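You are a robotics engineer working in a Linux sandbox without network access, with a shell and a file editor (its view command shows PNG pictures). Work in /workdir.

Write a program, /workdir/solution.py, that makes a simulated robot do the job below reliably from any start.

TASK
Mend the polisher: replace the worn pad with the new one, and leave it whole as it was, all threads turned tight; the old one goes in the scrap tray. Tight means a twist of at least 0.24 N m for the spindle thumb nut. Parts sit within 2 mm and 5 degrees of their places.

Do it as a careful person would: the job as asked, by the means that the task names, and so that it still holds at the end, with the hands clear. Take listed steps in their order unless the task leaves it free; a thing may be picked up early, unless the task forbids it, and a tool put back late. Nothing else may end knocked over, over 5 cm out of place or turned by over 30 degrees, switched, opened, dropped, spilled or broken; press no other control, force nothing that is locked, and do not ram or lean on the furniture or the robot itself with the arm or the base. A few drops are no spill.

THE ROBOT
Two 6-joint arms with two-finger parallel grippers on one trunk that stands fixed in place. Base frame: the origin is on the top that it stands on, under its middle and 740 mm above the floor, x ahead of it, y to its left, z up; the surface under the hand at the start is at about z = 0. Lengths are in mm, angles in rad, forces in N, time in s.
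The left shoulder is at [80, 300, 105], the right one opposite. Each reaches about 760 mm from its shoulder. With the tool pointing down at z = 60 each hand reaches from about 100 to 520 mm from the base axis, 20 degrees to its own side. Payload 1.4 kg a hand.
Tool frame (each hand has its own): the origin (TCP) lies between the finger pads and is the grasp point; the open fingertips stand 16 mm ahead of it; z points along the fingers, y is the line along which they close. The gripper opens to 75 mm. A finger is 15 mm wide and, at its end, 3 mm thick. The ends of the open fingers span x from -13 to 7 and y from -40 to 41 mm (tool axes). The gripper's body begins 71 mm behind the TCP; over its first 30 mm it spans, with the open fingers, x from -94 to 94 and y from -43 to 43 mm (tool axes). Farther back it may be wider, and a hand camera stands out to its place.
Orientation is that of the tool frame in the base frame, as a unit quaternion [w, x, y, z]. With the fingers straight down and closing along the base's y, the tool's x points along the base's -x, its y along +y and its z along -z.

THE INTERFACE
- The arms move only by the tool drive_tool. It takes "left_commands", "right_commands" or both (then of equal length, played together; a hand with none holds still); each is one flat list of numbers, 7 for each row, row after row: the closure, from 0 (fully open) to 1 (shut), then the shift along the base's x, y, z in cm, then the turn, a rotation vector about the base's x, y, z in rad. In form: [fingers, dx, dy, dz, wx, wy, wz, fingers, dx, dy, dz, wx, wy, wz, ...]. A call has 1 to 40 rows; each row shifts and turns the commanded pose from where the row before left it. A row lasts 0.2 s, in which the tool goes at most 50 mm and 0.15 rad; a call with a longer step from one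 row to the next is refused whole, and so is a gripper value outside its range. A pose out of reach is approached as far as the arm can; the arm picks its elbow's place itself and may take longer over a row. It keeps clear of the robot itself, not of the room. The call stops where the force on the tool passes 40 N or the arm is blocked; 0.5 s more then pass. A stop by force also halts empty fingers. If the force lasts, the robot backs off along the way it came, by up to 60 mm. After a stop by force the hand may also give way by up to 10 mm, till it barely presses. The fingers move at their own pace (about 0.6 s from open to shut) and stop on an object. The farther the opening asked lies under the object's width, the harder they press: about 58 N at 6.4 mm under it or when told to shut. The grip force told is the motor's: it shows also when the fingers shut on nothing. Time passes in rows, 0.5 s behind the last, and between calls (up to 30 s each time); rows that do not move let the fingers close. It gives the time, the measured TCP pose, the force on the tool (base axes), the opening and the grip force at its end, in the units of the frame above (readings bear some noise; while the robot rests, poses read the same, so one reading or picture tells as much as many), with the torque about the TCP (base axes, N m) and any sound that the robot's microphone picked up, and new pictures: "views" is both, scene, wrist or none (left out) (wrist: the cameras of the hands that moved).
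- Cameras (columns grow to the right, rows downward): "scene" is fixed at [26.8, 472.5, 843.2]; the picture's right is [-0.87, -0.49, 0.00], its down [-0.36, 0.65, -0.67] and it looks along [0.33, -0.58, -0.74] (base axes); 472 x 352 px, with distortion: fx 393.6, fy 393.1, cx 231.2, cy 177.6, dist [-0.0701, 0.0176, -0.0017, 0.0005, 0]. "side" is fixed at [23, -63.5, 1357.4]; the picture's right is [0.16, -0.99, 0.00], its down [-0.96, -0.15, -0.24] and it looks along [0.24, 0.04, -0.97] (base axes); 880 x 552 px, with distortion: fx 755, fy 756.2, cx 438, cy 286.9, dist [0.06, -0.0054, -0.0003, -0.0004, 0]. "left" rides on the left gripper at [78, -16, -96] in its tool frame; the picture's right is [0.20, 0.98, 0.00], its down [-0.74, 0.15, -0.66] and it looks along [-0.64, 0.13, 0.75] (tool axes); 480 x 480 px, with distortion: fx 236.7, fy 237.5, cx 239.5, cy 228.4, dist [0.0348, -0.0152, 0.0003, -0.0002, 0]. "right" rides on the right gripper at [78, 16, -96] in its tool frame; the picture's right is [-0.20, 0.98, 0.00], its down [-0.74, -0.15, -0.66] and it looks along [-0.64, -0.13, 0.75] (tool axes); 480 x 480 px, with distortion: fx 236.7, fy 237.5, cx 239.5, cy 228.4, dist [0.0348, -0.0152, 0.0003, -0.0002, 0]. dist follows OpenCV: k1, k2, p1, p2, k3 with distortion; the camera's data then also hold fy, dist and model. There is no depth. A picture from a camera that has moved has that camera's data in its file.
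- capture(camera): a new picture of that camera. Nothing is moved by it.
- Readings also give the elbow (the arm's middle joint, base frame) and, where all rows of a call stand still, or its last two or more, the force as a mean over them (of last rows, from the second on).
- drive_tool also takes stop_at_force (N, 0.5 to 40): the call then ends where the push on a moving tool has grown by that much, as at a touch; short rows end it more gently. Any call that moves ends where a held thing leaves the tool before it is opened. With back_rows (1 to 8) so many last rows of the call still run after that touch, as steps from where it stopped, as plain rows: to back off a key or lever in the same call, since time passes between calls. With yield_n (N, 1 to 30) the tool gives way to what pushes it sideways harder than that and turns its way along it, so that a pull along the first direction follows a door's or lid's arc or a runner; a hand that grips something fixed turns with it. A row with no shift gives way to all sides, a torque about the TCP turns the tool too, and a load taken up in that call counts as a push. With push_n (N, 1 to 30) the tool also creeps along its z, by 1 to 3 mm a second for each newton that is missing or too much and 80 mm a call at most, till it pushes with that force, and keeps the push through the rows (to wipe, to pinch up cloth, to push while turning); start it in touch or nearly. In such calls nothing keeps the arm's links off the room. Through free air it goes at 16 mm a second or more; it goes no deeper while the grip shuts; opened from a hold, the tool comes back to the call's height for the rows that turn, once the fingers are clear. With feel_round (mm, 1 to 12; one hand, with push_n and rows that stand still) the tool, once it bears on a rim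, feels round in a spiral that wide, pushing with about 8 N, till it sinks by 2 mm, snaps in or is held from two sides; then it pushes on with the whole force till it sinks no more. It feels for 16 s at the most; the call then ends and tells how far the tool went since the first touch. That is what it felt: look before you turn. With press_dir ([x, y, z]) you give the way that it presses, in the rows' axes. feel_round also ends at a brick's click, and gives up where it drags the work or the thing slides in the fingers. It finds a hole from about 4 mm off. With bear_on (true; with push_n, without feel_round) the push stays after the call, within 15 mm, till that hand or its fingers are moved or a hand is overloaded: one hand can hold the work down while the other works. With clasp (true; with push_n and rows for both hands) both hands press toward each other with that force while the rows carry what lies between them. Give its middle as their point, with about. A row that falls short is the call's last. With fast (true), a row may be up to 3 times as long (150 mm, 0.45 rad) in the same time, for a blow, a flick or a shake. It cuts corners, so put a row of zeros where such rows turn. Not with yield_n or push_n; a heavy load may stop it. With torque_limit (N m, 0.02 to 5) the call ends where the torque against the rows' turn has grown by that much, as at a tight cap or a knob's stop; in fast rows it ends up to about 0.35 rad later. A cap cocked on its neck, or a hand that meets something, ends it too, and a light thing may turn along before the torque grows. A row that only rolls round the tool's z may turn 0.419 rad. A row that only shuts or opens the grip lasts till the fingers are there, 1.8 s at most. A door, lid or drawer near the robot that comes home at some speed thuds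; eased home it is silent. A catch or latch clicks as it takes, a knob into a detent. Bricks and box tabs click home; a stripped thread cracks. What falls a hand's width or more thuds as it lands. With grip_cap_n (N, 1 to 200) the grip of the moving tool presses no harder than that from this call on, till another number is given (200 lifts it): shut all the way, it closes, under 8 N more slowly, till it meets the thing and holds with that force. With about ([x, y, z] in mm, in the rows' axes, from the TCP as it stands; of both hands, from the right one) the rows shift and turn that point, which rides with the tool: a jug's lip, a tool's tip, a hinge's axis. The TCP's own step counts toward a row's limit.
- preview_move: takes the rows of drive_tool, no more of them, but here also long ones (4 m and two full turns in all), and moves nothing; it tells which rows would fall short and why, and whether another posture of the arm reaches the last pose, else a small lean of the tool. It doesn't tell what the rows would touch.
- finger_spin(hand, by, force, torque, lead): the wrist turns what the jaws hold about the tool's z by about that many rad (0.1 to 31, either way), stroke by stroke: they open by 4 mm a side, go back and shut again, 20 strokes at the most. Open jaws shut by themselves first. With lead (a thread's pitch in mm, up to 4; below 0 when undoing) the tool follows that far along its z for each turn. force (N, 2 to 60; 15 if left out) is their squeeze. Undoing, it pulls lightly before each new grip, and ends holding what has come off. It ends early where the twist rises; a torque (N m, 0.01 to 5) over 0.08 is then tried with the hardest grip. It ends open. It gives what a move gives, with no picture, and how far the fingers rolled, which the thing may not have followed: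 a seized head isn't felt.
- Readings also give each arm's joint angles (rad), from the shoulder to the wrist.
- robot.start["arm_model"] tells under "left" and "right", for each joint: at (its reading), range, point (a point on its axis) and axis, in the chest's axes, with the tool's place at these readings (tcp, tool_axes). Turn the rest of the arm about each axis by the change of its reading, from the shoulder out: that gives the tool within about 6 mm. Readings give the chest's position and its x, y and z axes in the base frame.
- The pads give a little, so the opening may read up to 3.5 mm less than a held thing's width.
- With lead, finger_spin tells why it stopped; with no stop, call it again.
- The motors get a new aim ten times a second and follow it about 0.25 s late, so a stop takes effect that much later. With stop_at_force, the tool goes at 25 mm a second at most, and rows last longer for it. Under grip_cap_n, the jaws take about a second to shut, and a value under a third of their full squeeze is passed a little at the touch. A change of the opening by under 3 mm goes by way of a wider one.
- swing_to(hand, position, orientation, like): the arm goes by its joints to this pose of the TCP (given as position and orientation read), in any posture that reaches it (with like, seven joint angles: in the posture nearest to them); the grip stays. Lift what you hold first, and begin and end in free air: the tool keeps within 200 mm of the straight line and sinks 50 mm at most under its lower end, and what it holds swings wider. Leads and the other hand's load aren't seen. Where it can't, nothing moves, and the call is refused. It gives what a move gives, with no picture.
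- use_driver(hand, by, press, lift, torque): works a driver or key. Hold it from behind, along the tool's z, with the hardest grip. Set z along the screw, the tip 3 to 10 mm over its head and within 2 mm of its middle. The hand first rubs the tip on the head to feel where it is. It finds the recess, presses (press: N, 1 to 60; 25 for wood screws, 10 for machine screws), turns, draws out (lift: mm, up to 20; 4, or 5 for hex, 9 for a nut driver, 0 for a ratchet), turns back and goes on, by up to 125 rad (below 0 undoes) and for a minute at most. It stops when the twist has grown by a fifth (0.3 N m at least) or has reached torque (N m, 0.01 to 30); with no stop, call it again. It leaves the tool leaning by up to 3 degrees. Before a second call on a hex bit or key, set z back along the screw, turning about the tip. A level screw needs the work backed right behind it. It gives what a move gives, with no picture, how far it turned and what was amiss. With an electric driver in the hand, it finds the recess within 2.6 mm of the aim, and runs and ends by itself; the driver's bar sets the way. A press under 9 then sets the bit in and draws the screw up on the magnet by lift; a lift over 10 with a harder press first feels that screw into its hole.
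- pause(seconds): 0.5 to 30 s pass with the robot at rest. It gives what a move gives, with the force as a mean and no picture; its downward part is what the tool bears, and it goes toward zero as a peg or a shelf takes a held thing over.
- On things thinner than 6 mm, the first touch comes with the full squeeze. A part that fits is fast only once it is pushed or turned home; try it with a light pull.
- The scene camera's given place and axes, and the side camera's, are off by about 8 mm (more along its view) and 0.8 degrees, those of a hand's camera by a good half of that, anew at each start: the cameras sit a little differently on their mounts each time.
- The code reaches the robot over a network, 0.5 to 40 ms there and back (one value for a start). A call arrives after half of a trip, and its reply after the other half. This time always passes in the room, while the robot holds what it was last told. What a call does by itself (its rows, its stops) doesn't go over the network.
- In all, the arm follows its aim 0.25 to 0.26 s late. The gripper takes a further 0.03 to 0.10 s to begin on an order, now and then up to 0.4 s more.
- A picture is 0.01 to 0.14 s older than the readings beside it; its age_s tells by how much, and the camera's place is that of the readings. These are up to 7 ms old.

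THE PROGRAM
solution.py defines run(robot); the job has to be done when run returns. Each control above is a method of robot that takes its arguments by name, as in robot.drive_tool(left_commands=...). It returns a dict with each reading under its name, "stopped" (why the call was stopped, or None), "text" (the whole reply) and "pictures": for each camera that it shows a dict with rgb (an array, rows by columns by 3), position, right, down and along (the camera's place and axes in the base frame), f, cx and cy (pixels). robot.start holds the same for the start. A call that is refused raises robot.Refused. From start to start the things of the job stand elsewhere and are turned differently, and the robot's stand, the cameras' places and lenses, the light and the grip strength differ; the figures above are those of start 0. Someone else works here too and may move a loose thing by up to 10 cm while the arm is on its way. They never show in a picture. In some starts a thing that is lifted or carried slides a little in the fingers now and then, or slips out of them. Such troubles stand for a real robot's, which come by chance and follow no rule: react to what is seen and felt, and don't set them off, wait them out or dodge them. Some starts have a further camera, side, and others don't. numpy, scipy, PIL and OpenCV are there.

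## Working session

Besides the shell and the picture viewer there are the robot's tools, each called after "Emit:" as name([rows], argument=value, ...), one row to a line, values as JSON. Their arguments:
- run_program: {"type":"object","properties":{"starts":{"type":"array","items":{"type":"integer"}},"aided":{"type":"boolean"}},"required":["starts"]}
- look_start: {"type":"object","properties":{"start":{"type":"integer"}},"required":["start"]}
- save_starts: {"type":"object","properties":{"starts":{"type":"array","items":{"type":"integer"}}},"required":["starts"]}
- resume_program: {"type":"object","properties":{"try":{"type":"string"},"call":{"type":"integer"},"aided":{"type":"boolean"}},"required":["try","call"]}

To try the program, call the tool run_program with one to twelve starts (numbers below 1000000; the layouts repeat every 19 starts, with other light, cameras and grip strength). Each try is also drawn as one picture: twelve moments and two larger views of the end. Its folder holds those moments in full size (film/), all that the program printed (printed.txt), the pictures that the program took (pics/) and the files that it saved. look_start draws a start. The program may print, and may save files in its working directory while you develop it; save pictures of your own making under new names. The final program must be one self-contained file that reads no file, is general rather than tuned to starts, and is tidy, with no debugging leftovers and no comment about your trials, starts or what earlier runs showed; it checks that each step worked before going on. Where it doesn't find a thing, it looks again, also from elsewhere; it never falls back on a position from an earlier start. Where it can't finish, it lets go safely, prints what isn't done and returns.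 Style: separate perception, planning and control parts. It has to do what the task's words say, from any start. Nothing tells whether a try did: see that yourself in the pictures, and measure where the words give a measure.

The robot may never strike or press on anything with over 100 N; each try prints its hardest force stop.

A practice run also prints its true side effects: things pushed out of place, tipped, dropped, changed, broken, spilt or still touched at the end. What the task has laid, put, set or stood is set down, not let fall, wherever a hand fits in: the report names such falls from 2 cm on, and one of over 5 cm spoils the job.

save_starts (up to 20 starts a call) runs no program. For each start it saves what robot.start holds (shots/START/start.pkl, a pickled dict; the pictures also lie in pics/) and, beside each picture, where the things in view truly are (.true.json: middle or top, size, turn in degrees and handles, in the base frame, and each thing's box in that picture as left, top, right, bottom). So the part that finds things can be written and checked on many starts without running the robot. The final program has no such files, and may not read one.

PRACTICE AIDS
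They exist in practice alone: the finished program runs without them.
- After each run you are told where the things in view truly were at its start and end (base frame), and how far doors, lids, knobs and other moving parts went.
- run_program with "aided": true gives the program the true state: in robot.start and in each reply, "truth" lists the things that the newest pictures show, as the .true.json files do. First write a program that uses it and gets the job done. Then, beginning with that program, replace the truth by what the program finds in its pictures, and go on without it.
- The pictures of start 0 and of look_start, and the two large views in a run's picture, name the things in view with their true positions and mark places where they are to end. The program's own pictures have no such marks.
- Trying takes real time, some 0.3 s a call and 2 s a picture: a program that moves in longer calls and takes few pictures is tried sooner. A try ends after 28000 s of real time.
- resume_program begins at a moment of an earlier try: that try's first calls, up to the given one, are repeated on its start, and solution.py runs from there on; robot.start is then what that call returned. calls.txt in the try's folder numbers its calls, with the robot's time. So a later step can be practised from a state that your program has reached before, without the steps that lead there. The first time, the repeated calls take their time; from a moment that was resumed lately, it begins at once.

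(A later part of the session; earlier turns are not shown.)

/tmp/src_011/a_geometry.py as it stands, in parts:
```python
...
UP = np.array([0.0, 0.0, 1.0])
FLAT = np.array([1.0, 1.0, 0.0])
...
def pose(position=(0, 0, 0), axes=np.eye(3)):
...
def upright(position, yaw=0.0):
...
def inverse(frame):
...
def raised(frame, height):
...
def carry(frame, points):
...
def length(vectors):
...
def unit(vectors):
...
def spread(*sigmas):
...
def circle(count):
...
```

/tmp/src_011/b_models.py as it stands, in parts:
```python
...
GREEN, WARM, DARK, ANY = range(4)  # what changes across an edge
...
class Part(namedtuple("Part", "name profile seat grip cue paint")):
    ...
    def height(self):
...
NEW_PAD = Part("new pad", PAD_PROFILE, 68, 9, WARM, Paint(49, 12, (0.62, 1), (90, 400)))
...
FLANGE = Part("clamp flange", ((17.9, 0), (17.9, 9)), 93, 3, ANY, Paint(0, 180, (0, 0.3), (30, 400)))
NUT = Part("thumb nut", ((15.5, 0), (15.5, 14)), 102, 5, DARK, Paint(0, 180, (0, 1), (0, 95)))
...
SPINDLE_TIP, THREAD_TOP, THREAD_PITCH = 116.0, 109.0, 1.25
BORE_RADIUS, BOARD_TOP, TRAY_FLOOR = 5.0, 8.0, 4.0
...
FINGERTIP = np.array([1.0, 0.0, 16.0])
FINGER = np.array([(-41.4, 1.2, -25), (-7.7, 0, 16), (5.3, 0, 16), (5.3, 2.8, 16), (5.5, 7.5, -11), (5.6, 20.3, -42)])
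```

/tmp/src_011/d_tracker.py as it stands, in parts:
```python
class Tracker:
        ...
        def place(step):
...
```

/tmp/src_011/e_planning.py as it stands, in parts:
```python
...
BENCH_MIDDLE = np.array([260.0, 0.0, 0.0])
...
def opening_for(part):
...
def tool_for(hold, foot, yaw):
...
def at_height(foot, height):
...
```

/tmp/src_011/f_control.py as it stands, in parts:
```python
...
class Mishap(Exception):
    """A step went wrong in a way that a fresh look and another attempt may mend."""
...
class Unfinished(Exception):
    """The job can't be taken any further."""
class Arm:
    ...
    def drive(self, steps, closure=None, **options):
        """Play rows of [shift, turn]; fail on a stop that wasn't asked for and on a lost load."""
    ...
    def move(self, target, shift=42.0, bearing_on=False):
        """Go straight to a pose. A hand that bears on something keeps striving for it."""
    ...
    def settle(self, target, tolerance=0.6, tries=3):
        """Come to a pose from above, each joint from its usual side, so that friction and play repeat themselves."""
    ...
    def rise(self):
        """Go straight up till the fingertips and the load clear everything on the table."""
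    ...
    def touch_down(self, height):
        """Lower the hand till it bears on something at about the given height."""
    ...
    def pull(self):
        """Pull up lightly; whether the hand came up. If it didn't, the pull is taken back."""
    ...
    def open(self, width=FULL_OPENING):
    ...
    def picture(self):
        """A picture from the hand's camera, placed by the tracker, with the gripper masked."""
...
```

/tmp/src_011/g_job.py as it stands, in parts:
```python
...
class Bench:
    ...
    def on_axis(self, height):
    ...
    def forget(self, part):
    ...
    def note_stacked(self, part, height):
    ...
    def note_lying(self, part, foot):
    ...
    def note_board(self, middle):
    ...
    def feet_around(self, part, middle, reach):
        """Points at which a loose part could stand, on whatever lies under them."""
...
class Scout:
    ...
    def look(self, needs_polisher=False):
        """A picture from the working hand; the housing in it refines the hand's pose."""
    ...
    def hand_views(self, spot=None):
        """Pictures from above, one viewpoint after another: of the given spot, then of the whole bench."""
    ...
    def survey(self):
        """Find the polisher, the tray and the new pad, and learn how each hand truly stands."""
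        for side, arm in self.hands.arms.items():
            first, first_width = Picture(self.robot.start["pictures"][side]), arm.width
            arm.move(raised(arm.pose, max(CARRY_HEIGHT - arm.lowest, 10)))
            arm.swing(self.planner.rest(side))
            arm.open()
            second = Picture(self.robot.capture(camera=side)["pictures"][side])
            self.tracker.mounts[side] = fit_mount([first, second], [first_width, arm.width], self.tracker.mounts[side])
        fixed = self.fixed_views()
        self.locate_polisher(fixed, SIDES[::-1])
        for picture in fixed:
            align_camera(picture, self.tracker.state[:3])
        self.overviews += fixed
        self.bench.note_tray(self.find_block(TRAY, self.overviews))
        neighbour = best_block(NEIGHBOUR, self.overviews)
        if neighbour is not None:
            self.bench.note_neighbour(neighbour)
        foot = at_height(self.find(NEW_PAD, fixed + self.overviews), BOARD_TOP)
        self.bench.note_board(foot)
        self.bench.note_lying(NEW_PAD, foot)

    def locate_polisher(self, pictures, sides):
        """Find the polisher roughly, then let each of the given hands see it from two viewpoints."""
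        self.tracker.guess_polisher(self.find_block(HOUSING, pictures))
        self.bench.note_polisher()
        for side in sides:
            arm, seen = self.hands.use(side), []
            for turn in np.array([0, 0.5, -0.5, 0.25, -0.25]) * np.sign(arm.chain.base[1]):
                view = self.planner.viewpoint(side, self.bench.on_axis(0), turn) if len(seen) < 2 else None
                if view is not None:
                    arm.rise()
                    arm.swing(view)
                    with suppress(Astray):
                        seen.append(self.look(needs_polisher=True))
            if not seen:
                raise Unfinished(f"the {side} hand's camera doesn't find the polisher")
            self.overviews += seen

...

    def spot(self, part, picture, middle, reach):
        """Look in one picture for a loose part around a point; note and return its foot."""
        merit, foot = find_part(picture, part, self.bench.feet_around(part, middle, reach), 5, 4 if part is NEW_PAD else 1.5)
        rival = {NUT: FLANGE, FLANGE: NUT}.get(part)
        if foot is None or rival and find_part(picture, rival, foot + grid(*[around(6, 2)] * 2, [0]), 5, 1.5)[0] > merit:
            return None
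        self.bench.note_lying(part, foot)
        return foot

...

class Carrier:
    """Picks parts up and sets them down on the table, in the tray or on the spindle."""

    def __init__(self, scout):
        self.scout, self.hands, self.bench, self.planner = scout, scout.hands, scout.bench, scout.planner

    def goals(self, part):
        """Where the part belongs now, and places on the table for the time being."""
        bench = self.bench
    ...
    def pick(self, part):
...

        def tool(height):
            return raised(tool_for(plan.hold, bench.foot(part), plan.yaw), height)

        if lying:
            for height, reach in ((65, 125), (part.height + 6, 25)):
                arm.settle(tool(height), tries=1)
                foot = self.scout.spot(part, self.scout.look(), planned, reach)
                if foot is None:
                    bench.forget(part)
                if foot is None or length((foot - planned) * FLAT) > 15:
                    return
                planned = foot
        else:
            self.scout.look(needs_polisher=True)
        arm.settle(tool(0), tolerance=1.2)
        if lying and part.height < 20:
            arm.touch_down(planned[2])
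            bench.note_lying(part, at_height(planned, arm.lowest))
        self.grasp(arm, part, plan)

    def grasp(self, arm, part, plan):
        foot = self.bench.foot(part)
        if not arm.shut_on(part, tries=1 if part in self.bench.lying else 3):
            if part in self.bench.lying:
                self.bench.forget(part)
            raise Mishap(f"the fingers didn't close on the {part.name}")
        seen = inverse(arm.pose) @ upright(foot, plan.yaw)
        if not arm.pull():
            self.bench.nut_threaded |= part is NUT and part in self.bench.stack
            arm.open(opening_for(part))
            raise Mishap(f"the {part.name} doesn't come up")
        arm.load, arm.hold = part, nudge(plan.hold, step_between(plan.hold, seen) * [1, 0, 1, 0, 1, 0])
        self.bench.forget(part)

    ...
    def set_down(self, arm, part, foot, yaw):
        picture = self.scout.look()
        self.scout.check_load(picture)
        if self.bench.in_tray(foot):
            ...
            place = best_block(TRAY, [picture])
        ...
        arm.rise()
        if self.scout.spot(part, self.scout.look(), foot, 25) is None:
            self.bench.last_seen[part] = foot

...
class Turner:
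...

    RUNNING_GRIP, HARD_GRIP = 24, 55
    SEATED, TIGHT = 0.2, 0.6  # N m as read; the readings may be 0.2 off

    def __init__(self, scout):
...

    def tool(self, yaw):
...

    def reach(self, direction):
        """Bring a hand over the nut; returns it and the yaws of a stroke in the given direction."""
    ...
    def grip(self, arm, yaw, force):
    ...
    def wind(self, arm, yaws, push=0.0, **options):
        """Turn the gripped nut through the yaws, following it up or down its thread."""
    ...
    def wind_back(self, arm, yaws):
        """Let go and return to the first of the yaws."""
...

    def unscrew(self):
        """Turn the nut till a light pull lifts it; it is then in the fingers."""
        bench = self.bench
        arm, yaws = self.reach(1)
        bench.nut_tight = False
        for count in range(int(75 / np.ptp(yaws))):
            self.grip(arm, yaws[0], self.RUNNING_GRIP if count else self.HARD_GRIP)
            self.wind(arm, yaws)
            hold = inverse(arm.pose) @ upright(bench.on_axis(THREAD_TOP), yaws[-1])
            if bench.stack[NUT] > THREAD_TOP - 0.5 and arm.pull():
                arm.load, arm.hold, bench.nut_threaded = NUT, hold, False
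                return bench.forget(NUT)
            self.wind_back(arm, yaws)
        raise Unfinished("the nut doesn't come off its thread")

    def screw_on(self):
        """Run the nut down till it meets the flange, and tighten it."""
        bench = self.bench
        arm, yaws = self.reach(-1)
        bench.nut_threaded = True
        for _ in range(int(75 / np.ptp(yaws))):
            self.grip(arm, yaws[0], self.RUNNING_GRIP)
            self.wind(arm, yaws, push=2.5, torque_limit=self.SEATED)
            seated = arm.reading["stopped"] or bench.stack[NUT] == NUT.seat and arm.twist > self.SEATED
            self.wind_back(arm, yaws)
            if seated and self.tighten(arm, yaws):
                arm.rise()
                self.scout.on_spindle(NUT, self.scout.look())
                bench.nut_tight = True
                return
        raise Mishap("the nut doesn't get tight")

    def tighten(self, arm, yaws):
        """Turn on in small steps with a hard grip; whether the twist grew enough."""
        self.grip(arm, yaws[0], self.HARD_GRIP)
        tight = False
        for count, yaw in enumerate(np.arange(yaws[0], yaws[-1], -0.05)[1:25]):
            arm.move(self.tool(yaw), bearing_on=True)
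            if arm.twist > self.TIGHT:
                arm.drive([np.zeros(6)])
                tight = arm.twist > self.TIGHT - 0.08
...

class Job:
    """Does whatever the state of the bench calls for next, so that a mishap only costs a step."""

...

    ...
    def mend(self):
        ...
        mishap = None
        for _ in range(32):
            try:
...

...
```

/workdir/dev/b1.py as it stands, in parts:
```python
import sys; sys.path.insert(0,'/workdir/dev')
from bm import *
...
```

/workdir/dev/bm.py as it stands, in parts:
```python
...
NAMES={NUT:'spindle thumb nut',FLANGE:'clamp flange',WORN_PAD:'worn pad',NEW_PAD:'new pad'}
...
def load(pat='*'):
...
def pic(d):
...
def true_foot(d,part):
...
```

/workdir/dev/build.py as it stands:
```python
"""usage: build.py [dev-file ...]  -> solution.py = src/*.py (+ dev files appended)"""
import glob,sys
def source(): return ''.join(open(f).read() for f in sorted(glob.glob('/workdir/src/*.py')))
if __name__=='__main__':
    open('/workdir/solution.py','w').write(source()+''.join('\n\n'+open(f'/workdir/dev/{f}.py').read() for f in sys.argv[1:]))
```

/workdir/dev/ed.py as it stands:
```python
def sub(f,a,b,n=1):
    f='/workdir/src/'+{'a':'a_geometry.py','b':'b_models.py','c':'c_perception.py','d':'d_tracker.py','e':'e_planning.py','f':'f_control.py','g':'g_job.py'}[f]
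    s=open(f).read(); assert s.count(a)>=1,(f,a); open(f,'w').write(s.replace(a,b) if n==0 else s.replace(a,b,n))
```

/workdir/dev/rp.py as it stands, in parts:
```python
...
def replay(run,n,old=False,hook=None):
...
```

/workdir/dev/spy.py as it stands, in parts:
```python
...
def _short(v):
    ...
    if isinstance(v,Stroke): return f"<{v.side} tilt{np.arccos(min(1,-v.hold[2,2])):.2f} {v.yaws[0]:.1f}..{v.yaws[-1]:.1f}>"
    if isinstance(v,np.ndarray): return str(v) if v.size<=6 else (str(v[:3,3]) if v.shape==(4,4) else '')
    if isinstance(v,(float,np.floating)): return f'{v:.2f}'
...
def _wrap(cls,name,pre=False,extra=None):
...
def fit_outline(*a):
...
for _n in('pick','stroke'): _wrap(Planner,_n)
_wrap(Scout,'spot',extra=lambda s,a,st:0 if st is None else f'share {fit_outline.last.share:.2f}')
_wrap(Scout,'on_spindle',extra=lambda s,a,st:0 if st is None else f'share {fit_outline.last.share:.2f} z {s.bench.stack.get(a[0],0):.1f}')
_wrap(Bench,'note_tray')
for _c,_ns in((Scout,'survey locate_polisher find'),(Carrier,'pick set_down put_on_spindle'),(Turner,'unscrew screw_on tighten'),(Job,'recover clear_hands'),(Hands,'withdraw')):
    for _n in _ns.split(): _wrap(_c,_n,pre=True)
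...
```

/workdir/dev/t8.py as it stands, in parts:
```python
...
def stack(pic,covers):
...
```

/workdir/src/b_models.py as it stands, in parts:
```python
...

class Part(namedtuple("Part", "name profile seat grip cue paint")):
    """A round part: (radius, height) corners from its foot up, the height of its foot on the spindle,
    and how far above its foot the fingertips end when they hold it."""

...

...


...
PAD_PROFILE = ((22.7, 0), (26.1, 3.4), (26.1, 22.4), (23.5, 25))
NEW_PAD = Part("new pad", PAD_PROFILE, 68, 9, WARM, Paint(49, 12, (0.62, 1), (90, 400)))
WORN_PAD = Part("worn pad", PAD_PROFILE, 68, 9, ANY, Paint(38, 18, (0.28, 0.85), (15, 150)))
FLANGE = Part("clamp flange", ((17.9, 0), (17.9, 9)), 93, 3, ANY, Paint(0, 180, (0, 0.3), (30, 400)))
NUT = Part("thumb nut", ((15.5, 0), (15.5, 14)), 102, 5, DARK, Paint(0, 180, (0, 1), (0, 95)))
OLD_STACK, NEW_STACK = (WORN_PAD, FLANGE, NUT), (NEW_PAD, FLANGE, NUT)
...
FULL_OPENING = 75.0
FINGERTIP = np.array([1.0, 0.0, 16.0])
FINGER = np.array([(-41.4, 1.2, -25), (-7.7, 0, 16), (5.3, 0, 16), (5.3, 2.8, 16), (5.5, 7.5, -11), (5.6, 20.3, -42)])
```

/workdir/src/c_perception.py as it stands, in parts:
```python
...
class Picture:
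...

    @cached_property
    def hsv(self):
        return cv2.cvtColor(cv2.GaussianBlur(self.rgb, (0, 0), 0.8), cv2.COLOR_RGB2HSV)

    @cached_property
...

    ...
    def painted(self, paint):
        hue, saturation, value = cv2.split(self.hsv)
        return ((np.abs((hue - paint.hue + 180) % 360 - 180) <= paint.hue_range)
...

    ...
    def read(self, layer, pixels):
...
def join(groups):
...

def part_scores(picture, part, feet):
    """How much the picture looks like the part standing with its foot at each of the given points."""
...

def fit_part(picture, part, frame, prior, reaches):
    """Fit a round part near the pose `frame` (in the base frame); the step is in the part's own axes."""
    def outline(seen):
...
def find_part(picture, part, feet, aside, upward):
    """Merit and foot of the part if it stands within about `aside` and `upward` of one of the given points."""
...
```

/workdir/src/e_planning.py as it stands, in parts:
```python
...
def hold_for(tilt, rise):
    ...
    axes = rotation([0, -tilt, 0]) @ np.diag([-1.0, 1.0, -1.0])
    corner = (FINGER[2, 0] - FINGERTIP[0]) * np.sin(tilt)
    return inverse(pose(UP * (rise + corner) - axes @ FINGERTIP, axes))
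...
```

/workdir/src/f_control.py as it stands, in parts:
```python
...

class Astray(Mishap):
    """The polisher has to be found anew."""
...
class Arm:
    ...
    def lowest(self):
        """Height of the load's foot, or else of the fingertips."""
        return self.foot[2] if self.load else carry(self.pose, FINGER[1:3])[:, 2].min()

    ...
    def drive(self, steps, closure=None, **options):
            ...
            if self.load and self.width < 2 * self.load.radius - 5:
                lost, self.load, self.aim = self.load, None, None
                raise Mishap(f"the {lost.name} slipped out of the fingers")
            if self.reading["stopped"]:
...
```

```bash
cd /workdir; cat > /tmp/e.py <<'E'
import sys; sys.path.insert(0,'/workdir/dev')
from ed import sub
s=open('/workdir/src/c_perception.py').read()
a=s.index('def part_scores'); b=s.index('def fit_part')
new='''def ring_pixels(picture, feet, radius, z, count=10):
    return picture.pixels(feet[:, None] + circle(count) * radius + UP * z)


def part_scores(picture, part, feet):
    """How much the picture looks like the part standing with its foot at each of the given points."""
    low, high = (ring_pixels(picture, feet, radius, z, 20) for radius, z in part.profile[len(part.profile) // 2 - 1:][:2])
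    on_top = ((picture.camera[:3, 3] - feet) @ circle(20).T < part.radius)[..., None] | (part is FLANGE)
    tangent = unit(np.where(on_top, *(np.roll(rim, 1, 1) - np.roll(rim, -1, 1) for rim in (high, low)))) @ [1, 1j]
    pixels, face = np.where(on_top, high, low), ring_pixels(picture, feet, 0.6 * part.radius, part.height)
    edge = -(picture.read(picture.grain, pixels) * np.conj(tangent) ** 2).real * picture.read(picture.open, pixels)
    scores = edge.mean(1)
    if part in (FLANGE, NUT) and feet[:, 2].max() < NEW_PAD.seat:
        scores = grey_part_scores(picture, part, feet, scores)
    return scores * picture.read(picture.painted(part.paint), face).mean(1)


def grey_part_scores(picture, part, feet, outline_scores):
    """The nut is far darker than what it lies on; the flange is bluer, and has a dark bore and a faint outline."""
    bore, face, beside = (picture.read(picture.smooth, ring_pixels(picture, feet, radius, z)) + 10 for radius, z
                          in ((2, part.height), (0.6 * part.radius, part.height), (part.radius + 12, 0)))
    shade = np.median(face.max(2), 1) / np.percentile(beside.max(2), 60, axis=1)
    if part is NUT:
        return outline_scores * np.interp(shade, (0.55, 0.7), (1, 0))
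    blue = np.median(face[..., 2] / face[..., 0], 1) / np.median(beside[..., 2] / beside[..., 0], 1)
    return ((0.4 + 0.6 * outline_scores) * np.interp(shade, (0.45, 0.6), (0, 1)) * np.interp(blue, (1, 1.035), (0.55, 1))
            * np.interp(face.max(2).min(1) / bore.max(2).mean(1), (1, 1.35), (0, 1)))


'''
open('/workdir/src/c_perception.py','w').write(s[:a]+new+s[b:])
sub('c','''    @cached_property
    def hsv(self):
        return cv2.cvtColor(cv2.GaussianBlur(self.rgb, (0, 0), 0.8), cv2.COLOR_RGB2HSV)
''','''    @cached_property
    def smooth(self):
        return cv2.GaussianBlur(self.rgb, (0, 0), 0.8)
''')
sub('c','cv2.split(self.hsv)','cv2.split(cv2.cvtColor(self.smooth, cv2.COLOR_RGB2HSV))')
sub('b','((15.5, 0), (15.5, 14)), 102, 5,','((15.25, 0), (15.25, 14)), 102, 3.5,')
sub('b','93, 3, ANY','93, 1.8, ANY')
sub('b','68, 9, WARM','68, 7, WARM'); sub('b','68, 9, ANY','68, 7, ANY')
sub('b','FINGERTIP = np.array([1.0, 0.0, 16.0])','FINGERTIP = np.array([1.0, 0.0, 18.2])\nFINGER_END = np.array([(-7.7, 0, 18.2), (5.3, 0, 18.2)])  # they touch a little beyond their outline')
sub('f','carry(self.pose, FINGER[1:3])','carry(self.pose, FINGER_END)')
sub('e','(FINGER[2, 0] - FINGERTIP[0])','(FINGER_END[1, 0] - FINGERTIP[0])')
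E
python /tmp/e.py; (python dev/b1.py clamp > /tmp/o1 &  python dev/b1.py thumb > /tmp/o2; wait); cat /tmp/o1 /tmp/o2 | cut -c1-100
cat > dev/b5.py <<'E'
"""on-spindle fit against truth"""
import sys; sys.path.insert(0,'/workdir/dev')
from bm import *
for d in load(sys.argv[1] if len(sys.argv)>1 else '*'):
    if d['load'] or length((d['pose'][:3,3]-d['pol'])*FLAT)>60: continue
    p=pic(d); ax=d['pol']*FLAT
    on=sorted([(true_foot(d,q)[2],q) for q in NAMES if true_foot(d,q) is not None and length((true_foot(d,q)-ax)*FLAT)<5 and true_foot(d,q)[2]>60])
    top=on[-1] if on else (None,None)
    o=''
    for part in NAMES:
        low=max([68]+[q.seat+q.height for z,q in on if q is not part])
        feet=np.array([at_height(ax,h) for h in np.arange(low-1.5,113,1.5)])
        if not len(feet): continue
        m,x=find_part(p,part,feet,0.7,2)
        if part is top[1]: o=f' TRUE {part.name[:5]} {m:.2f} {None if x is None else x-at_height(ax,top[0])}'+o
        elif x is not None and m>0.2 and part not in [q for z,q in on]: o+=f' | false {part.name[:5]} {m:.2f} {x-ax}'
    print(d['run'][4:],d['i'],d['caller'][:8],top[0] and round(top[0]),f'h{d["pose"][2,3]:.0f}',o)
E
python dev/b5.py
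```

```text
clamp flange 87 220
  0.26 start10 143 TRUE 0.41 sh 0.62 err [-0.4 -2.4 -1. ] dist 157
  0.29 start4 265 TRUE 0.59 sh 0.49 err [-3.1  0.1 -0.5] dist 153
  0.32 start4 305 TRUE 0.69 sh 0.46 err [-3.9 -0.8 -0.3] dist 154
  0.35 start4 275 TRUE 0.73 sh 0.47 err [-4.4 -1.1  0. ] dist 153
  0.35 start4 295 TRUE 0.71 sh 0.49 err [-4.  -0.8  0. ] dist 154
  0.36 start1 124 TRUE 0.40 sh 0.90 err [-0.3 -2.1  0.6] dist 405
  0.37 start4 253 TRUE 0.69 sh 0.54 err [-3.   0.2 -0.6] dist 186
  0.38 start4 207 TRUE 0.70 sh 0.54 err [-2.7  0.4 -0.2] dist 189
  0.38 start1 174 TRUE 0.62 sh 0.61 err [-3.1  0.7  1.2] dist 159
  err mean [-2.5  0.5 -0. ] sd [1.1 1.2 0.6] max [4.4 2.4 1.7]
  0.35 start10 100 false 0.56 sh 0.62 at [424. 104.   0.] 
  0.20 start1 81 false 0.51 sh 0.40 at [190.  -9.  51.] 
  0.18 start1 87 false 0.58 sh 0.31 at [193. -12.  52.] 
  0.17 start10 85 false 0.51 sh 0.33 at [286.  88.  52.] 
  0.16 start10 22 false 0.41 sh 0.40 at [ 53. 269.   0.] 
  0.16 start11 239 false 0.33 sh 0.49 at [ 120. -309.    0.] 
thumb nut 39 220
  0.00 start1 124 TRUE 0.00 sh 0.30 err [-6.6  0.3  0.6] dist 410
  0.46 start0 106 TRUE 0.73 sh 0.64 err [ 0.9 -0.4 -0.4] dist 304
  0.71 start4 326 TRUE 0.96 sh 0.74 err [-1.   1.3 -1.3] dist 156
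  0.74 start10 103 TRUE 0.96 sh 0.77 err [ 0.4  0.8 -1.5] dist 279
  0.76 start10 165 TRUE 0.98 sh 0.77 err [-0.3 -0.1 -0.9] dist 158
  0.78 start4 324 TRUE 0.97 sh 0.80 err [-0.9  1.1 -1.3] dist 193
  0.78 start10 137 TRUE 0.95 sh 0.82 err [ 0.3  0.5 -1. ] dist 276
  0.79 start0 195 TRUE 0.94 sh 0.83 err [ 1.5 -0.8 -0.3] dist 153
  0.80 start4 260 TRUE 0.89 sh 0.89 err [-1.1 -0.4  0.2] dist 278
  err mean [-0.1  0.3 -0.2] sd [1.1 0.9 0.8] max [1.6 1.5 1.3]
  0.37 start11 18 false 0.68 sh 0.55 at [356. 308.   1.] 
  0.35 start1 13 false 0.62 sh 0.56 at [ 224. -399.    0.] 
  0.34 start1 11 false 0.56 sh 0.61 at [ 340. -211.    0.] 
  0.32 start10 110 false 0.64 sh 0.50 at [ 505. -261.    0.] 
  0.30 start10 132 false 0.60 sh 0.50 at [ 502. -255.    1.] 
  0.30 start10 115 false 0.67 sh 0.44 at [ 506. -262.    0.] 
start0 11 locate_p 102 h179  TRUE thumb 0.70 [-0.1 -0.1  0.6]
start0 13 locate_p 102 h177  TRUE thumb 0.57 [-1.   0.3  0.6]
start0 16 locate_p 102 h171  TRUE thumb 0.52 [-0.1  0.1 -1.1]
start0 18 locate_p 102 h174  TRUE thumb 0.74 [ 0.4 -0.2 -0.3]
start0 21 reach 102 h152  TRUE thumb 0.70 [ 0.1 -0.6 -0.3]
start0 91 pick 94 h150  TRUE clamp 0.85 [-0.6  0.6  1.2]
start0 106 pick 68 h149  TRUE worn  0.49 [-0.6 -0.   0.2]
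start0 155 put_on_s 68 h141  TRUE new p 0.84 [-0.  -0.2  0. ]
start0 188 put_on_s 94 h144  TRUE clamp 0.77 [-0.5  0.8  1.3]
start0 220 put_on_s 109 h144  TRUE thumb 0.43 [-0.5 -0.6  1.3]
start0 222 reach 109 h146  TRUE thumb 0.48 [ 0.1 -0.1  1.1]
start0 294 screw_on 102 h144  TRUE thumb 0.42 [-0.1 -0.1  0.5]
start1 11 locate_p 102 h177  TRUE thumb 0.60 [-0.3  0.3  0.2]
start1 13 locate_p 102 h176  TRUE thumb 0.56 [-0.9  0.4  0.5]
start1 16 locate_p 102 h175  TRUE thumb 0.58 [-0.5 -0.9  1. ]
start1 18 locate_p 102 h176  TRUE thumb 0.56 [-0.3 -0.3  0.4]
start1 22 reach 102 h146  TRUE thumb 0.54 [ 0.5 -0.1  1. ]
start1 90 pick 94 h147  TRUE clamp 0.79 [-0.4  0.5  0.9]
start1 108 pick 68 h153  TRUE worn  0.57 [-0.1  0.4  0.5]
start1 153 put_on_s 68 h143  TRUE new p 0.83 [-0.1 -0.4  0.3]
start10 11 locate_p 102 h177  TRUE thumb 0.63 [-0.5  0.3  0.6]
start10 13 locate_p 102 h178  TRUE thumb 0.55 [-0.7  0.1  0.7]
start10 16 locate_p 102 h176  TRUE thumb 0.72 [-0.6 -0.8  0.6]
start10 18 locate_p 102 h178  TRUE thumb 0.62 [-0.8 -0.6  0.7]
start10 22 reach 102 h147  TRUE thumb 0.50 [-0.4 -0.1  0.5]
start10 88 pick 94 h146  TRUE clamp 0.72 [-0.5  0.4  0.7]
start10 103 pick 68 h153  TRUE worn  0.55 [-0.1 -0.1  0. ]
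start10 137 put_on_s 68 h141  TRUE new p 0.63 [-0.1  0.3 -0.1]
start10 159 put_on_s 94 h142  TRUE clamp 0.68 [-0.7  0.4  0.9]
start10 185 put_on_s 109 h143  TRUE thumb 0.47 [-0.3  0.3  1.2]
start10 187 reach 109 h149  TRUE thumb 0.40 [-0.3 -0.3  1.6]
start10 254 screw_on 102 h142  TRUE thumb 0.75 [-0.1  0.7 -0.2]
start11 11 locate_p 102 h183  TRUE thumb 0.53 [-0.8  0.7  0.3]
start11 13 locate_p 102 h177  TRUE thumb 0.62 [-0.6  0.1  0.6]
start11 16 locate_p 102 h176  TRUE thumb 0.53 [-0.1  0.2 -0.3]
start11 18 locate_p 102 h173  TRUE thumb 0.58 [-0.3 -0.5  0.3]
start11 22 reach 102 h147  TRUE thumb 0.59 [-0.   0.5  0.8]
start11 120 pick 94 h150  TRUE clamp 0.77 [-0.3 -0.5  0.5]
start11 137 pick 68 h153  TRUE worn  0.57 [-0.2  0.1  0. ]
start11 183 put_on_s 68 h144  TRUE new p 0.79 [-0.3 -0.5  0.2]
start11 208 put_on_s 94 h145  TRUE clamp 0.71 [-0.4 -0.4  0.4]
start11 239 put_on_s 109 h142  TRUE thumb 0.48 [-0.2  0.1  0.9]
start11 241 reach 109 h149  TRUE thumb 0.54 [-0.5 -0.3  1. ]
start11 337 screw_on 102 h142  TRUE thumb 0.73 [ 0.5 -0.1 -0.3]
start4 11 locate_p 102 h178  TRUE thumb 0.46 [-1.2  0.5  0.2]
start4 13 locate_p 102 h176  TRUE thumb 0.47 [-1.1  0.3  0.1]
start4 16 locate_p 102 h182  TRUE thumb 0.58 [-1.  -0.6  0. ]
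start4 18 locate_p 102 h177  TRUE thumb 0.55 [-1.  -0.2  0.7]
start4 21 reach 102 h149  TRUE thumb 0.74 [-0.7  0.8  1. ]
start4 141 pick 94 h147  TRUE clamp 0.49 [-0.9 -0.2  0.2]
start4 164 hand_vie 68 h177  TRUE worn  0.54 [ 0.  -0.6  0.4]
start4 169 pick 68 h152  TRUE worn  0.56 [-0.1 -0.5  0. ]
start4 203 put_on_s 68 h142  TRUE new p 0.64 [-0.8 -0.4  0.4]
start4 320 put_on_s 94 h143  TRUE clamp 0.38 [-0.8  0.2  0.6]
```

```bash
cd /workdir; (python dev/b1.py worn > /tmp/o1 &  python dev/b1.py new > /tmp/o2; wait); cat /tmp/o1 /tmp/o2 | cut -c1-100; grep -n -A28 "== set_down .* worn" runs/011_start10/trace.txt | cut -c1-250
```

```text
worn pad 53 220
  0.23 start4 265 TRUE 0.40 sh 0.58 err [-0.5  3.2 -0.9] dist 309
  0.31 start11 155 TRUE 0.46 sh 0.68 err [ 1.  -1.1 -0.5] dist 442
  0.49 start0 188 TRUE 0.80 sh 0.61 err [ 2.4  2.1 -0. ] dist 384
  0.55 start1 197 TRUE 0.78 sh 0.70 err [ 1.   2.8 -0. ] dist 410
  0.55 start1 209 TRUE 0.80 sh 0.69 err [ 1.6  3.3 -0.5] dist 409
  0.55 start1 223 TRUE 0.74 sh 0.74 err [ 0.9  3.5 -0.1] dist 409
  0.56 start4 182 TRUE 0.77 sh 0.72 err [-1.7  1.9  0.9] dist 219
  0.56 start1 169 TRUE 0.77 sh 0.73 err [ 0.4  3.1 -0. ] dist 408
  0.57 start1 189 TRUE 0.75 sh 0.76 err [ 0.3  3.2 -0.2] dist 411
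  err mean [-0.9  3.1 -0.3] sd [1.1 2.5 1. ] max [2.6 6.1 1.5]
  0.27 start1 105 false 0.52 sh 0.53 at [258. -73.   0.] 
  0.25 start4 295 false 0.47 sh 0.54 at [338. 131.  -1.] 
  0.25 start4 324 false 0.37 sh 0.66 at [331. 127.  -2.] 
  0.24 start4 160 false 0.61 sh 0.39 at [ 404. -113.    0.] 
  0.24 start4 217 false 0.30 sh 0.80 at [334. 122.  -1.] worn pad
  0.21 start11 133 false 0.58 sh 0.36 at [229. 207.   0.] 
new pad 29 220
  0.56 start0 103 TRUE 0.67 sh 0.84 err [ 3.4 -1.7 -1.9] dist 422
  0.59 start0 106 TRUE 0.65 sh 0.91 err [ 3.8 -1.6 -2.1] dist 346
  0.88 start4 11 TRUE 0.92 sh 0.96 err [ 0.5 -3.3 -3. ] dist 304
  0.89 start1 126 TRUE 0.97 sh 0.91 err [-0.1  0.3 -1.9] dist 166
  0.89 start10 120 TRUE 0.96 sh 0.93 err [ 1.  -2.5  3. ] dist 191
  0.90 start4 186 TRUE 0.98 sh 0.92 err [ 1.9 -2.6 -1.5] dist 187
  0.90 start10 122 TRUE 0.95 sh 0.94 err [ 0.6 -2.8  3.8] dist 165
  0.90 start1 124 TRUE 0.97 sh 0.93 err [-0.2  0.7 -2.4] dist 198
  0.90 start11 155 TRUE 0.97 sh 0.93 err [ 0.9 -0.6 -1.2] dist 196
  err mean [ 1.1 -0.5 -0.6] sd [0.9 2.  2.1] max [2.5 2.8 3.8]
  0.47 start10 103 false 0.49 sh 0.96 at [ 337. -132.    2.] new pad
  0.29 start1 229 false 0.50 sh 0.57 at [258. -75.   0.] 
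  0.26 start10 79 false 0.26 sh 1.00 at [ 328. -131.    0.] new pad
  0.26 start1 161 false 0.49 sh 0.53 at [259. -70.   0.] 
  0.25 start1 209 false 0.47 sh 0.53 at [242. -43.  -1.] 
  0.25 start1 177 false 0.53 sh 0.46 at [188.  -5.  52.] 
174:== set_down left worn pad [450.2 118.    4. ] -0.84
175-      #110 capture {'camera': 'left'} [('w pad', [321.0, -121.0, 21.0], 0), ('lange', [187.0, 32.0, 5.0], 0), ('b nut', [373.0, 235.0, 7.0], 0), ('n pad', [446.0, 108.0, 141.0], 0)]
176-   observe  left  -> False share 0.00 moved [0. 0. 0. 0. 0. 0.] pol [291.1 134.8]
177-   check_load  -> None share 0.94 moved [-1.1  0.1 -1.  -0.1  0.1  0.1] foot-axis [159.4 -18.5 130.3]
178-   note_tray [465.9 114.2   0. ] -> None 
179-      #111 t=198.8 l n=8 c=1.00 d=[  -0.6    1.8 -118.3] w=-0.01 p=[444.4, 113.0, 34.8] F=[0.0, -0.3, 0.1] Mz=0.0 W=50.8 
180-   settle [444.3 124.4  33.6] -> None miss [-0.6  1.1 -1.8 -0.2  0.1  0.2]
181-      #112 t=200.1 l n=4 c=1.00 d=[ -0.    0.  -13.8] w=0.00 p=[447.8, 111.6, 27.2] F=[0.6, -0.5, 2.4] Mz=0.02 W=50.8 
182-   press_down 13.76 -> 6.11 low 6.2
183-      #113 t=201.0 l n=1 c=0.17 d=[0. 0. 0.] w=0.00 p=[447.7, 111.8, 24.5] F=[-0.6, -0.2, 1.1] Mz=0.0 W=61.7 
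184-      #114 t=202.5 l n=5 c=0.17 d=[  0.4  -0.2 121.6] w=-0.00 p=[446.9, 114.6, 137.4] F=[-0.5, -0.4, -1.5] Mz=0.01 W=61.7 
185-      #115 capture {'camera': 'left'} [('w pad', [321.0, -121.0, 21.0], 0), ('lange', [187.0, 32.0, 5.0], 0), ('b nut', [373.0, 235.0, 7.0], 0), ('n pad', [446.0, 107.0, 17.0], 0)]
186-   observe  left  -> False share 0.00 moved [0. 0. 0. 0. 0. 0.] pol [291.1 134.8]
187-   spot worn pad  [454.6 115.6   4. ] 25 -> [450.4 114.9   5.3] share 0.76
188-== pick new pad
189-   pick new pad [ 324.8 -116.6    8. ]  inf -> <left c1.6 tilt0.45 -1.0> 
190-      #116 t=204.8 l n=2 c=0.17 d=[ 0.  -0.   5.3] w=0.00 p=[446.7, 113.2, 144.3] F=[-0.5, 0.2, -1.1] Mz=0.01 W=61.7 
191-      #117 t=205.8 l n=1 c=0.01 d=[0. 0. 0.] w=0.00 p=[446.7, 113.4, 146.1] F=[-0.6, 0.9, 0.0] Mz=-0.01 W=73.9 
192-      #118 t=207.9 l n=8 c=0.01 d=[-133.1 -234.4    5.8] w=-0.16 p=[311.9, -121.9, 153.2] F=[0.3, -1.9, 1.9] Mz=-0.08 W=73.9  nut 7.0/-55.0
193-      #119 t=209.9 l n=7 c=0.01 d=[  1.6   1.1 -55.3] w=0.01 p=[313.8, -120.2, 97.9] F=[-4.2, 4.9, -2.5] Mz=0.07 W=73.9 
194-   settle [ 321.6 -111.5   98.7] -> None miss [-0.3 -0.6 -0.1 -0.5 -0.1 -0.3]
195-      #120 capture {'camera': 'left'} [('w pad', [321.0, -121.0, 21.0], 0), ('lange', [187.0, 32.0, 5.0], 0), ('b nut', [373.0, 235.0, 7.0], 0), ('n pad', [446.0, 107.0, 17.0], 0)]
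196-   observe  left  -> False share 0.00 moved [0. 0. 0. 0. 0. 0.] pol [291.1 134.8]
197-   spot new pad  [ 324.8 -116.6    8. ] 125 -> [ 332.1 -118.6   11.7] share 0.93
198-      #121 t=211.8 l n=6 c=0.01 d=[  6.8  -2.7 -30.3] w=-0.00 p=[321.6, -123.1, 70.1] F=[0.4, -1.0, 1.3] Mz=0.03 W=73.9 
199-   settle [ 328.8 -113.5   68.4] -> None miss [-1.   0.1 -2.5  0.6  0.1 -0. ]
200-      #122 capture {'camera': 'left'} [('w pad', [321.0, -121.0, 21.0], 0), ('lange', [187.0, 32.0, 5.0], 0), ('b nut', [373.0, 235.0, 7.0], 0), ('n pad', [446.0, 107.0, 17.0], 0)]
201-   observe  left  -> False share 0.00 moved [0. 0. 0. 0. 0. 0.] pol [291.1 134.8]
202-   spot new pad  [ 332.1 -118.6   11.7] 25 -> [ 331.7 -118.9   12.4] share 0.94
```

```bash
cd /workdir; cat > /tmp/e.py <<'E'
import sys; sys.path.insert(0,'/workdir/dev')
from ed import sub
sub('b','''"name profile seat grip cue paint")):
    """A round part: (radius, height) corners from its foot up, the height of its foot on the spindle,
    and how far above its foot the fingertips end when they hold it."""''','''"name profile seat grip cue paint merit")):
    """A round part: (radius, height) corners from its foot up, the height of its foot on the spindle,
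    how far above its foot the fingertips end when they hold it, its looks and the least merit of a sighting."""''')
sub('b','(0.62, 1), (90, 400)))','(0.62, 1), (90, 400)), 0.35)')
sub('b','(0.28, 0.85), (15, 150)))','(0.28, 0.85), (15, 150)), 0.3)')
sub('b','(0, 0.3), (30, 400)))','(0, 0.3), (30, 400)), 0.22)')
sub('b','(0, 1), (0, 95)))','(0, 1), (0, 95)), 0.42)')
sub('f','''class Astray(Mishap):''','''class Slip(Mishap):
    """A part has left the fingers."""

    def __init__(self, part, place):
        super().__init__(f"the {part.name} slipped out of the fingers")
        self.part, self.place = part, place


class Astray(Mishap):''')
sub('f','''                lost, self.load, self.aim = self.load, None, None
                raise Mishap(f"the {lost.name} slipped out of the fingers")''','''                slip, self.load, self.aim = Slip(self.load, self.foot), None, None
                raise slip''')
s=open('/workdir/src/g_job.py').read()
a=s.index('    def spot(self'); b=s.index('class Carrier')
s=s[:a]+'''    def sight(self, part, picture, middle, reach):
        """Merit and foot of the likeliest place of a loose part around a point."""
        return find_part(picture, part, self.bench.feet_around(part, middle, reach), 5, 4 if part is NEW_PAD else 1.5)

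    def spot(self, part, middle, reach):
        """Whether a new picture shows a loose part around a point; notes its place."""
        merit, foot = self.sight(part, self.look(), middle, reach)
        if merit > part.merit:
            self.bench.note_lying(part, foot)
        return merit > part.merit

    def on_spindle(self, part, picture):
        """Whether the part is seen on the spindle, above what is there already; notes its height."""
        low = max([NEW_PAD.seat] + [other.seat + other.height for other in self.bench.stack if other is not part])
        feet = np.array([self.bench.on_axis(height) for height in np.arange(low - 1.5, SPINDLE_TIP - 3, 1.5)]).reshape(-1, 3)
        merit, foot = find_part(picture, part, feet, 0.7, 2)
        if merit < 0.25 or length(foot - self.bench.on_axis(foot[2])) > 3:
            return False
        self.bench.note_stacked(part, foot[2])
        return True

    def find(self, part, pictures=()):
        """Look for a part all over the bench, from one place after another till the sighting is sure."""
        self.bench.forget(part)
        last, best = self.bench.last_seen.get(part), (0.0, None)
        for picture in itertools.chain(pictures, self.hand_views(last)):
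            if last is not None and self.on_spindle(part, picture):
                return
            best = max(best, self.sight(part, picture, BENCH_MIDDLE, 480), key=lambda sighting: sighting[0])
            if best[0] > part.merit + 0.2:
                break
        if best[0] < part.merit:
            raise Unfinished(f"the {part.name} is nowhere to be seen")
        self.bench.note_lying(part, best[1])

    def check_load(self, picture):
        """See how the held part sits in the fingers now."""
        arm = self.hands.working
        prior = spread(2, 1.5, 1.2, 0.02, 0.02, 0.001)
        fits = []
        for slid in ((0, 0, 0), (5, 0, 0), (-5, 0, 0), (0, 0, -4), (10, 0, 0), (-10, 0, 0)):
            if not fits or max(share for _, share in fits) < 0.65:
                fits.append(fit_part(picture, arm.load, arm.pose @ arm.hold @ pose(slid), prior, (9, 6, 4, 3, 2, 2)))
        frame, share = max(fits, key=lambda fit: fit[1])
        if share > 0.45:
            arm.hold = inverse(arm.pose) @ frame


'''+s[b:]
open('/workdir/src/g_job.py','w').write(s)
sub('g','''        foot = at_height(self.find(NEW_PAD, fixed + self.overviews), BOARD_TOP)
        self.bench.note_board(foot)
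        self.bench.note_lying(NEW_PAD, foot)''','''        self.find(NEW_PAD, self.overviews)
        self.bench.note_board(self.bench.foot(NEW_PAD))
        self.bench.note_lying(NEW_PAD, at_height(self.bench.board, BOARD_TOP))''')
s=open('/workdir/src/g_job.py').read()
a=s.index('        def tool(height):'); b=s.index('    def grasp(')
s=s[:a]+'''        def tool(height):
            return raised(tool_for(plan.hold, bench.foot(part), plan.yaw), height)

        def moved():
            return length((bench.foot(part) - planned) * FLAT) > 15

        if lying:
            if not self.scout.spot(part, planned, 125):
                return bench.forget(part)
            if not moved():
                arm.settle(tool(part.height + 6), tries=1)
                self.scout.spot(part, bench.foot(part), 60)
            if moved():
                return
        else:
            self.scout.look(needs_polisher=True)
        arm.settle(tool(0), tolerance=1.2)
        if lying and part.height < 20:
            arm.touch_down(bench.foot(part)[2])
            bench.note_lying(part, at_height(bench.foot(part), arm.lowest))
        self.grasp(arm, part, plan)

'''+s[b:]
open('/workdir/src/g_job.py','w').write(s)
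sub('g','''        if self.scout.spot(part, self.scout.look(), foot, 25) is None:
            self.bench.last_seen[part] = foot''','''        self.scout.spot(part, foot, 25)''')
s=open('/workdir/src/g_job.py').read()
a=s.index('    def unscrew('); b=s.index('class Job')
s=s[:a]+'''    def unscrew(self):
        """Turn the nut till a light pull lifts it; it is then in the fingers."""
        bench = self.bench
        arm, yaws = self.reach(1)
        bench.nut_tight, stiff = False, True
        for _ in range(int(self.MOST_TURN / np.ptp(yaws))):
            self.grip(arm, yaws[0], self.HARD_GRIP if stiff else self.RUNNING_GRIP)
            self.wind(arm, yaws)
            stiff = arm.twist < -self.SEATED
            hold = inverse(arm.pose) @ upright(bench.on_axis(THREAD_TOP), yaws[-1])
            if bench.stack[NUT] > THREAD_TOP - 0.5 and arm.pull():
                arm.load, arm.hold, bench.nut_threaded = NUT, hold, False
                return bench.forget(NUT)
            self.wind_back(arm, yaws)
        raise Mishap("the nut doesn't come off its thread")

    def screw_on(self):
        """Run the nut down till it meets the flange, and tighten it. A nut that binds above its seat is taken off again."""
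        bench = self.bench
        arm, yaws = self.reach(-1)
        bench.nut_threaded, wanted = True, self.TIGHT
        for _ in range(int(self.MOST_TURN / np.ptp(yaws))):
            self.grip(arm, yaws[0], self.RUNNING_GRIP)
            self.wind(arm, yaws, push=2.5, torque_limit=self.SEATED)
            seated = arm.reading["stopped"] or bench.stack[NUT] == NUT.seat and arm.twist > self.SEATED
            self.wind_back(arm, yaws)
            if seated:
                twist = self.tighten(arm, yaws)
                if twist > wanted:
                    break
                wanted = max(wanted - 0.05 * (twist > self.ENOUGH), self.ENOUGH)
                self.wind_back(arm, yaws)
        else:
            raise Mishap("the nut doesn't get tight")
        arm.open(opening_for(NUT))
        arm.rise()
        bench.nut_tight = True
        if self.scout.on_spindle(NUT, self.scout.look()) and bench.stack[NUT] > NUT.seat + 3:
            self.unscrew()

    def tighten(self, arm, yaws):
        """Turn on in small steps with a hard grip; returns the greatest twist that two readings in a row showed."""
        self.grip(arm, yaws[0], self.HARD_GRIP)
        twists = [0.0]
        for yaw in np.arange(yaws[0], yaws[-1], -0.05)[1:25]:
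            if twists[-1] > self.TIGHT:
                arm.drive([np.zeros(6)])
            else:
                arm.move(self.tool(yaw), bearing_on=True)
            twists.append(arm.twist)
            if min(twists[-2:]) > self.TIGHT or len(twists) > 10 and twists[-1] < self.SEATED:
                break
        return np.minimum(twists[:-1], twists[1:]).max()


'''+s[b:]
open('/workdir/src/g_job.py','w').write(s)
sub('g','''    SEATED, TIGHT = 0.2, 0.6  # N m as read; the readings may be 0.2 off
''','''    SEATED, ENOUGH, TIGHT = 0.2, 0.45, 0.56  # N m as read; the readings may be 0.2 off
    MOST_TURN = 75.0  # twice the thread's length
''')
sub('g','''        self.scout.look(needs_polisher=True)
        return arm, yaws''','''        self.scout.look(needs_polisher=True)
        return arm, yaws''')
sub('g','''        arm.rise()
        if isinstance(mishap, Astray):''','''        arm.rise()
        if isinstance(mishap, Slip):
            self.bench.last_seen[mishap.part] = mishap.place * FLAT
        if isinstance(mishap, Astray):''')
sub('g','for _ in range(32):','for _ in range(48):')
s=open('/workdir/dev/spy.py').read()
s=s.replace("_wrap(Scout,'spot',extra=lambda s,a,st:0 if st is None else f'share {fit_outline.last.share:.2f}')","_wrap(Scout,'sight')\n_wrap(Turner,'tighten')").replace("'unscrew screw_on tighten'","'unscrew screw_on'")
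s=s.replace("    if isinstance(v,np.ndarray): return","    if type(v) is tuple: return ' '.join(map(_short,v))\n    if isinstance(v,np.ndarray): return")
open('/workdir/dev/spy.py','w').write(s)
E
python /tmp/e.py; python dev/build.py spy; python dev/b4.py | grep -v "new p\|worn" | cut -c1-110 | head -0; python - <<'E'
import sys; sys.path.insert(0,'/workdir/dev')
from rp import *
import time
for r in ('011_start0','011_start1','011_start4','011_start10','011_start11'):
    t=time.time(); G,job=replay(r,19); print(r,job.bench.lying.get(G['NEW_PAD']),time.time()-t)
E
```

```text
011_start0 [367.86 -83.55   8.  ] 7.12193751335144
011_start1 [ 140.72 -135.97    8.  ] 5.298917293548584
011_start4 [ 209.72 -240.47    8.  ] 5.251917362213135
011_start10 [ 313.39 -134.38    8.  ] 5.021107196807861
011_start11 [209.88 -46.25   8.  ] 5.004867315292358
```

```bash
cd /workdir; python - <<'E'
import sys; sys.path.insert(0,'/workdir/dev')
from ed import sub
sub('g','self.overviews += fixed','self.overviews = fixed + self.overviews')
E
python dev/build.py spy
```

```text
(no output)
```

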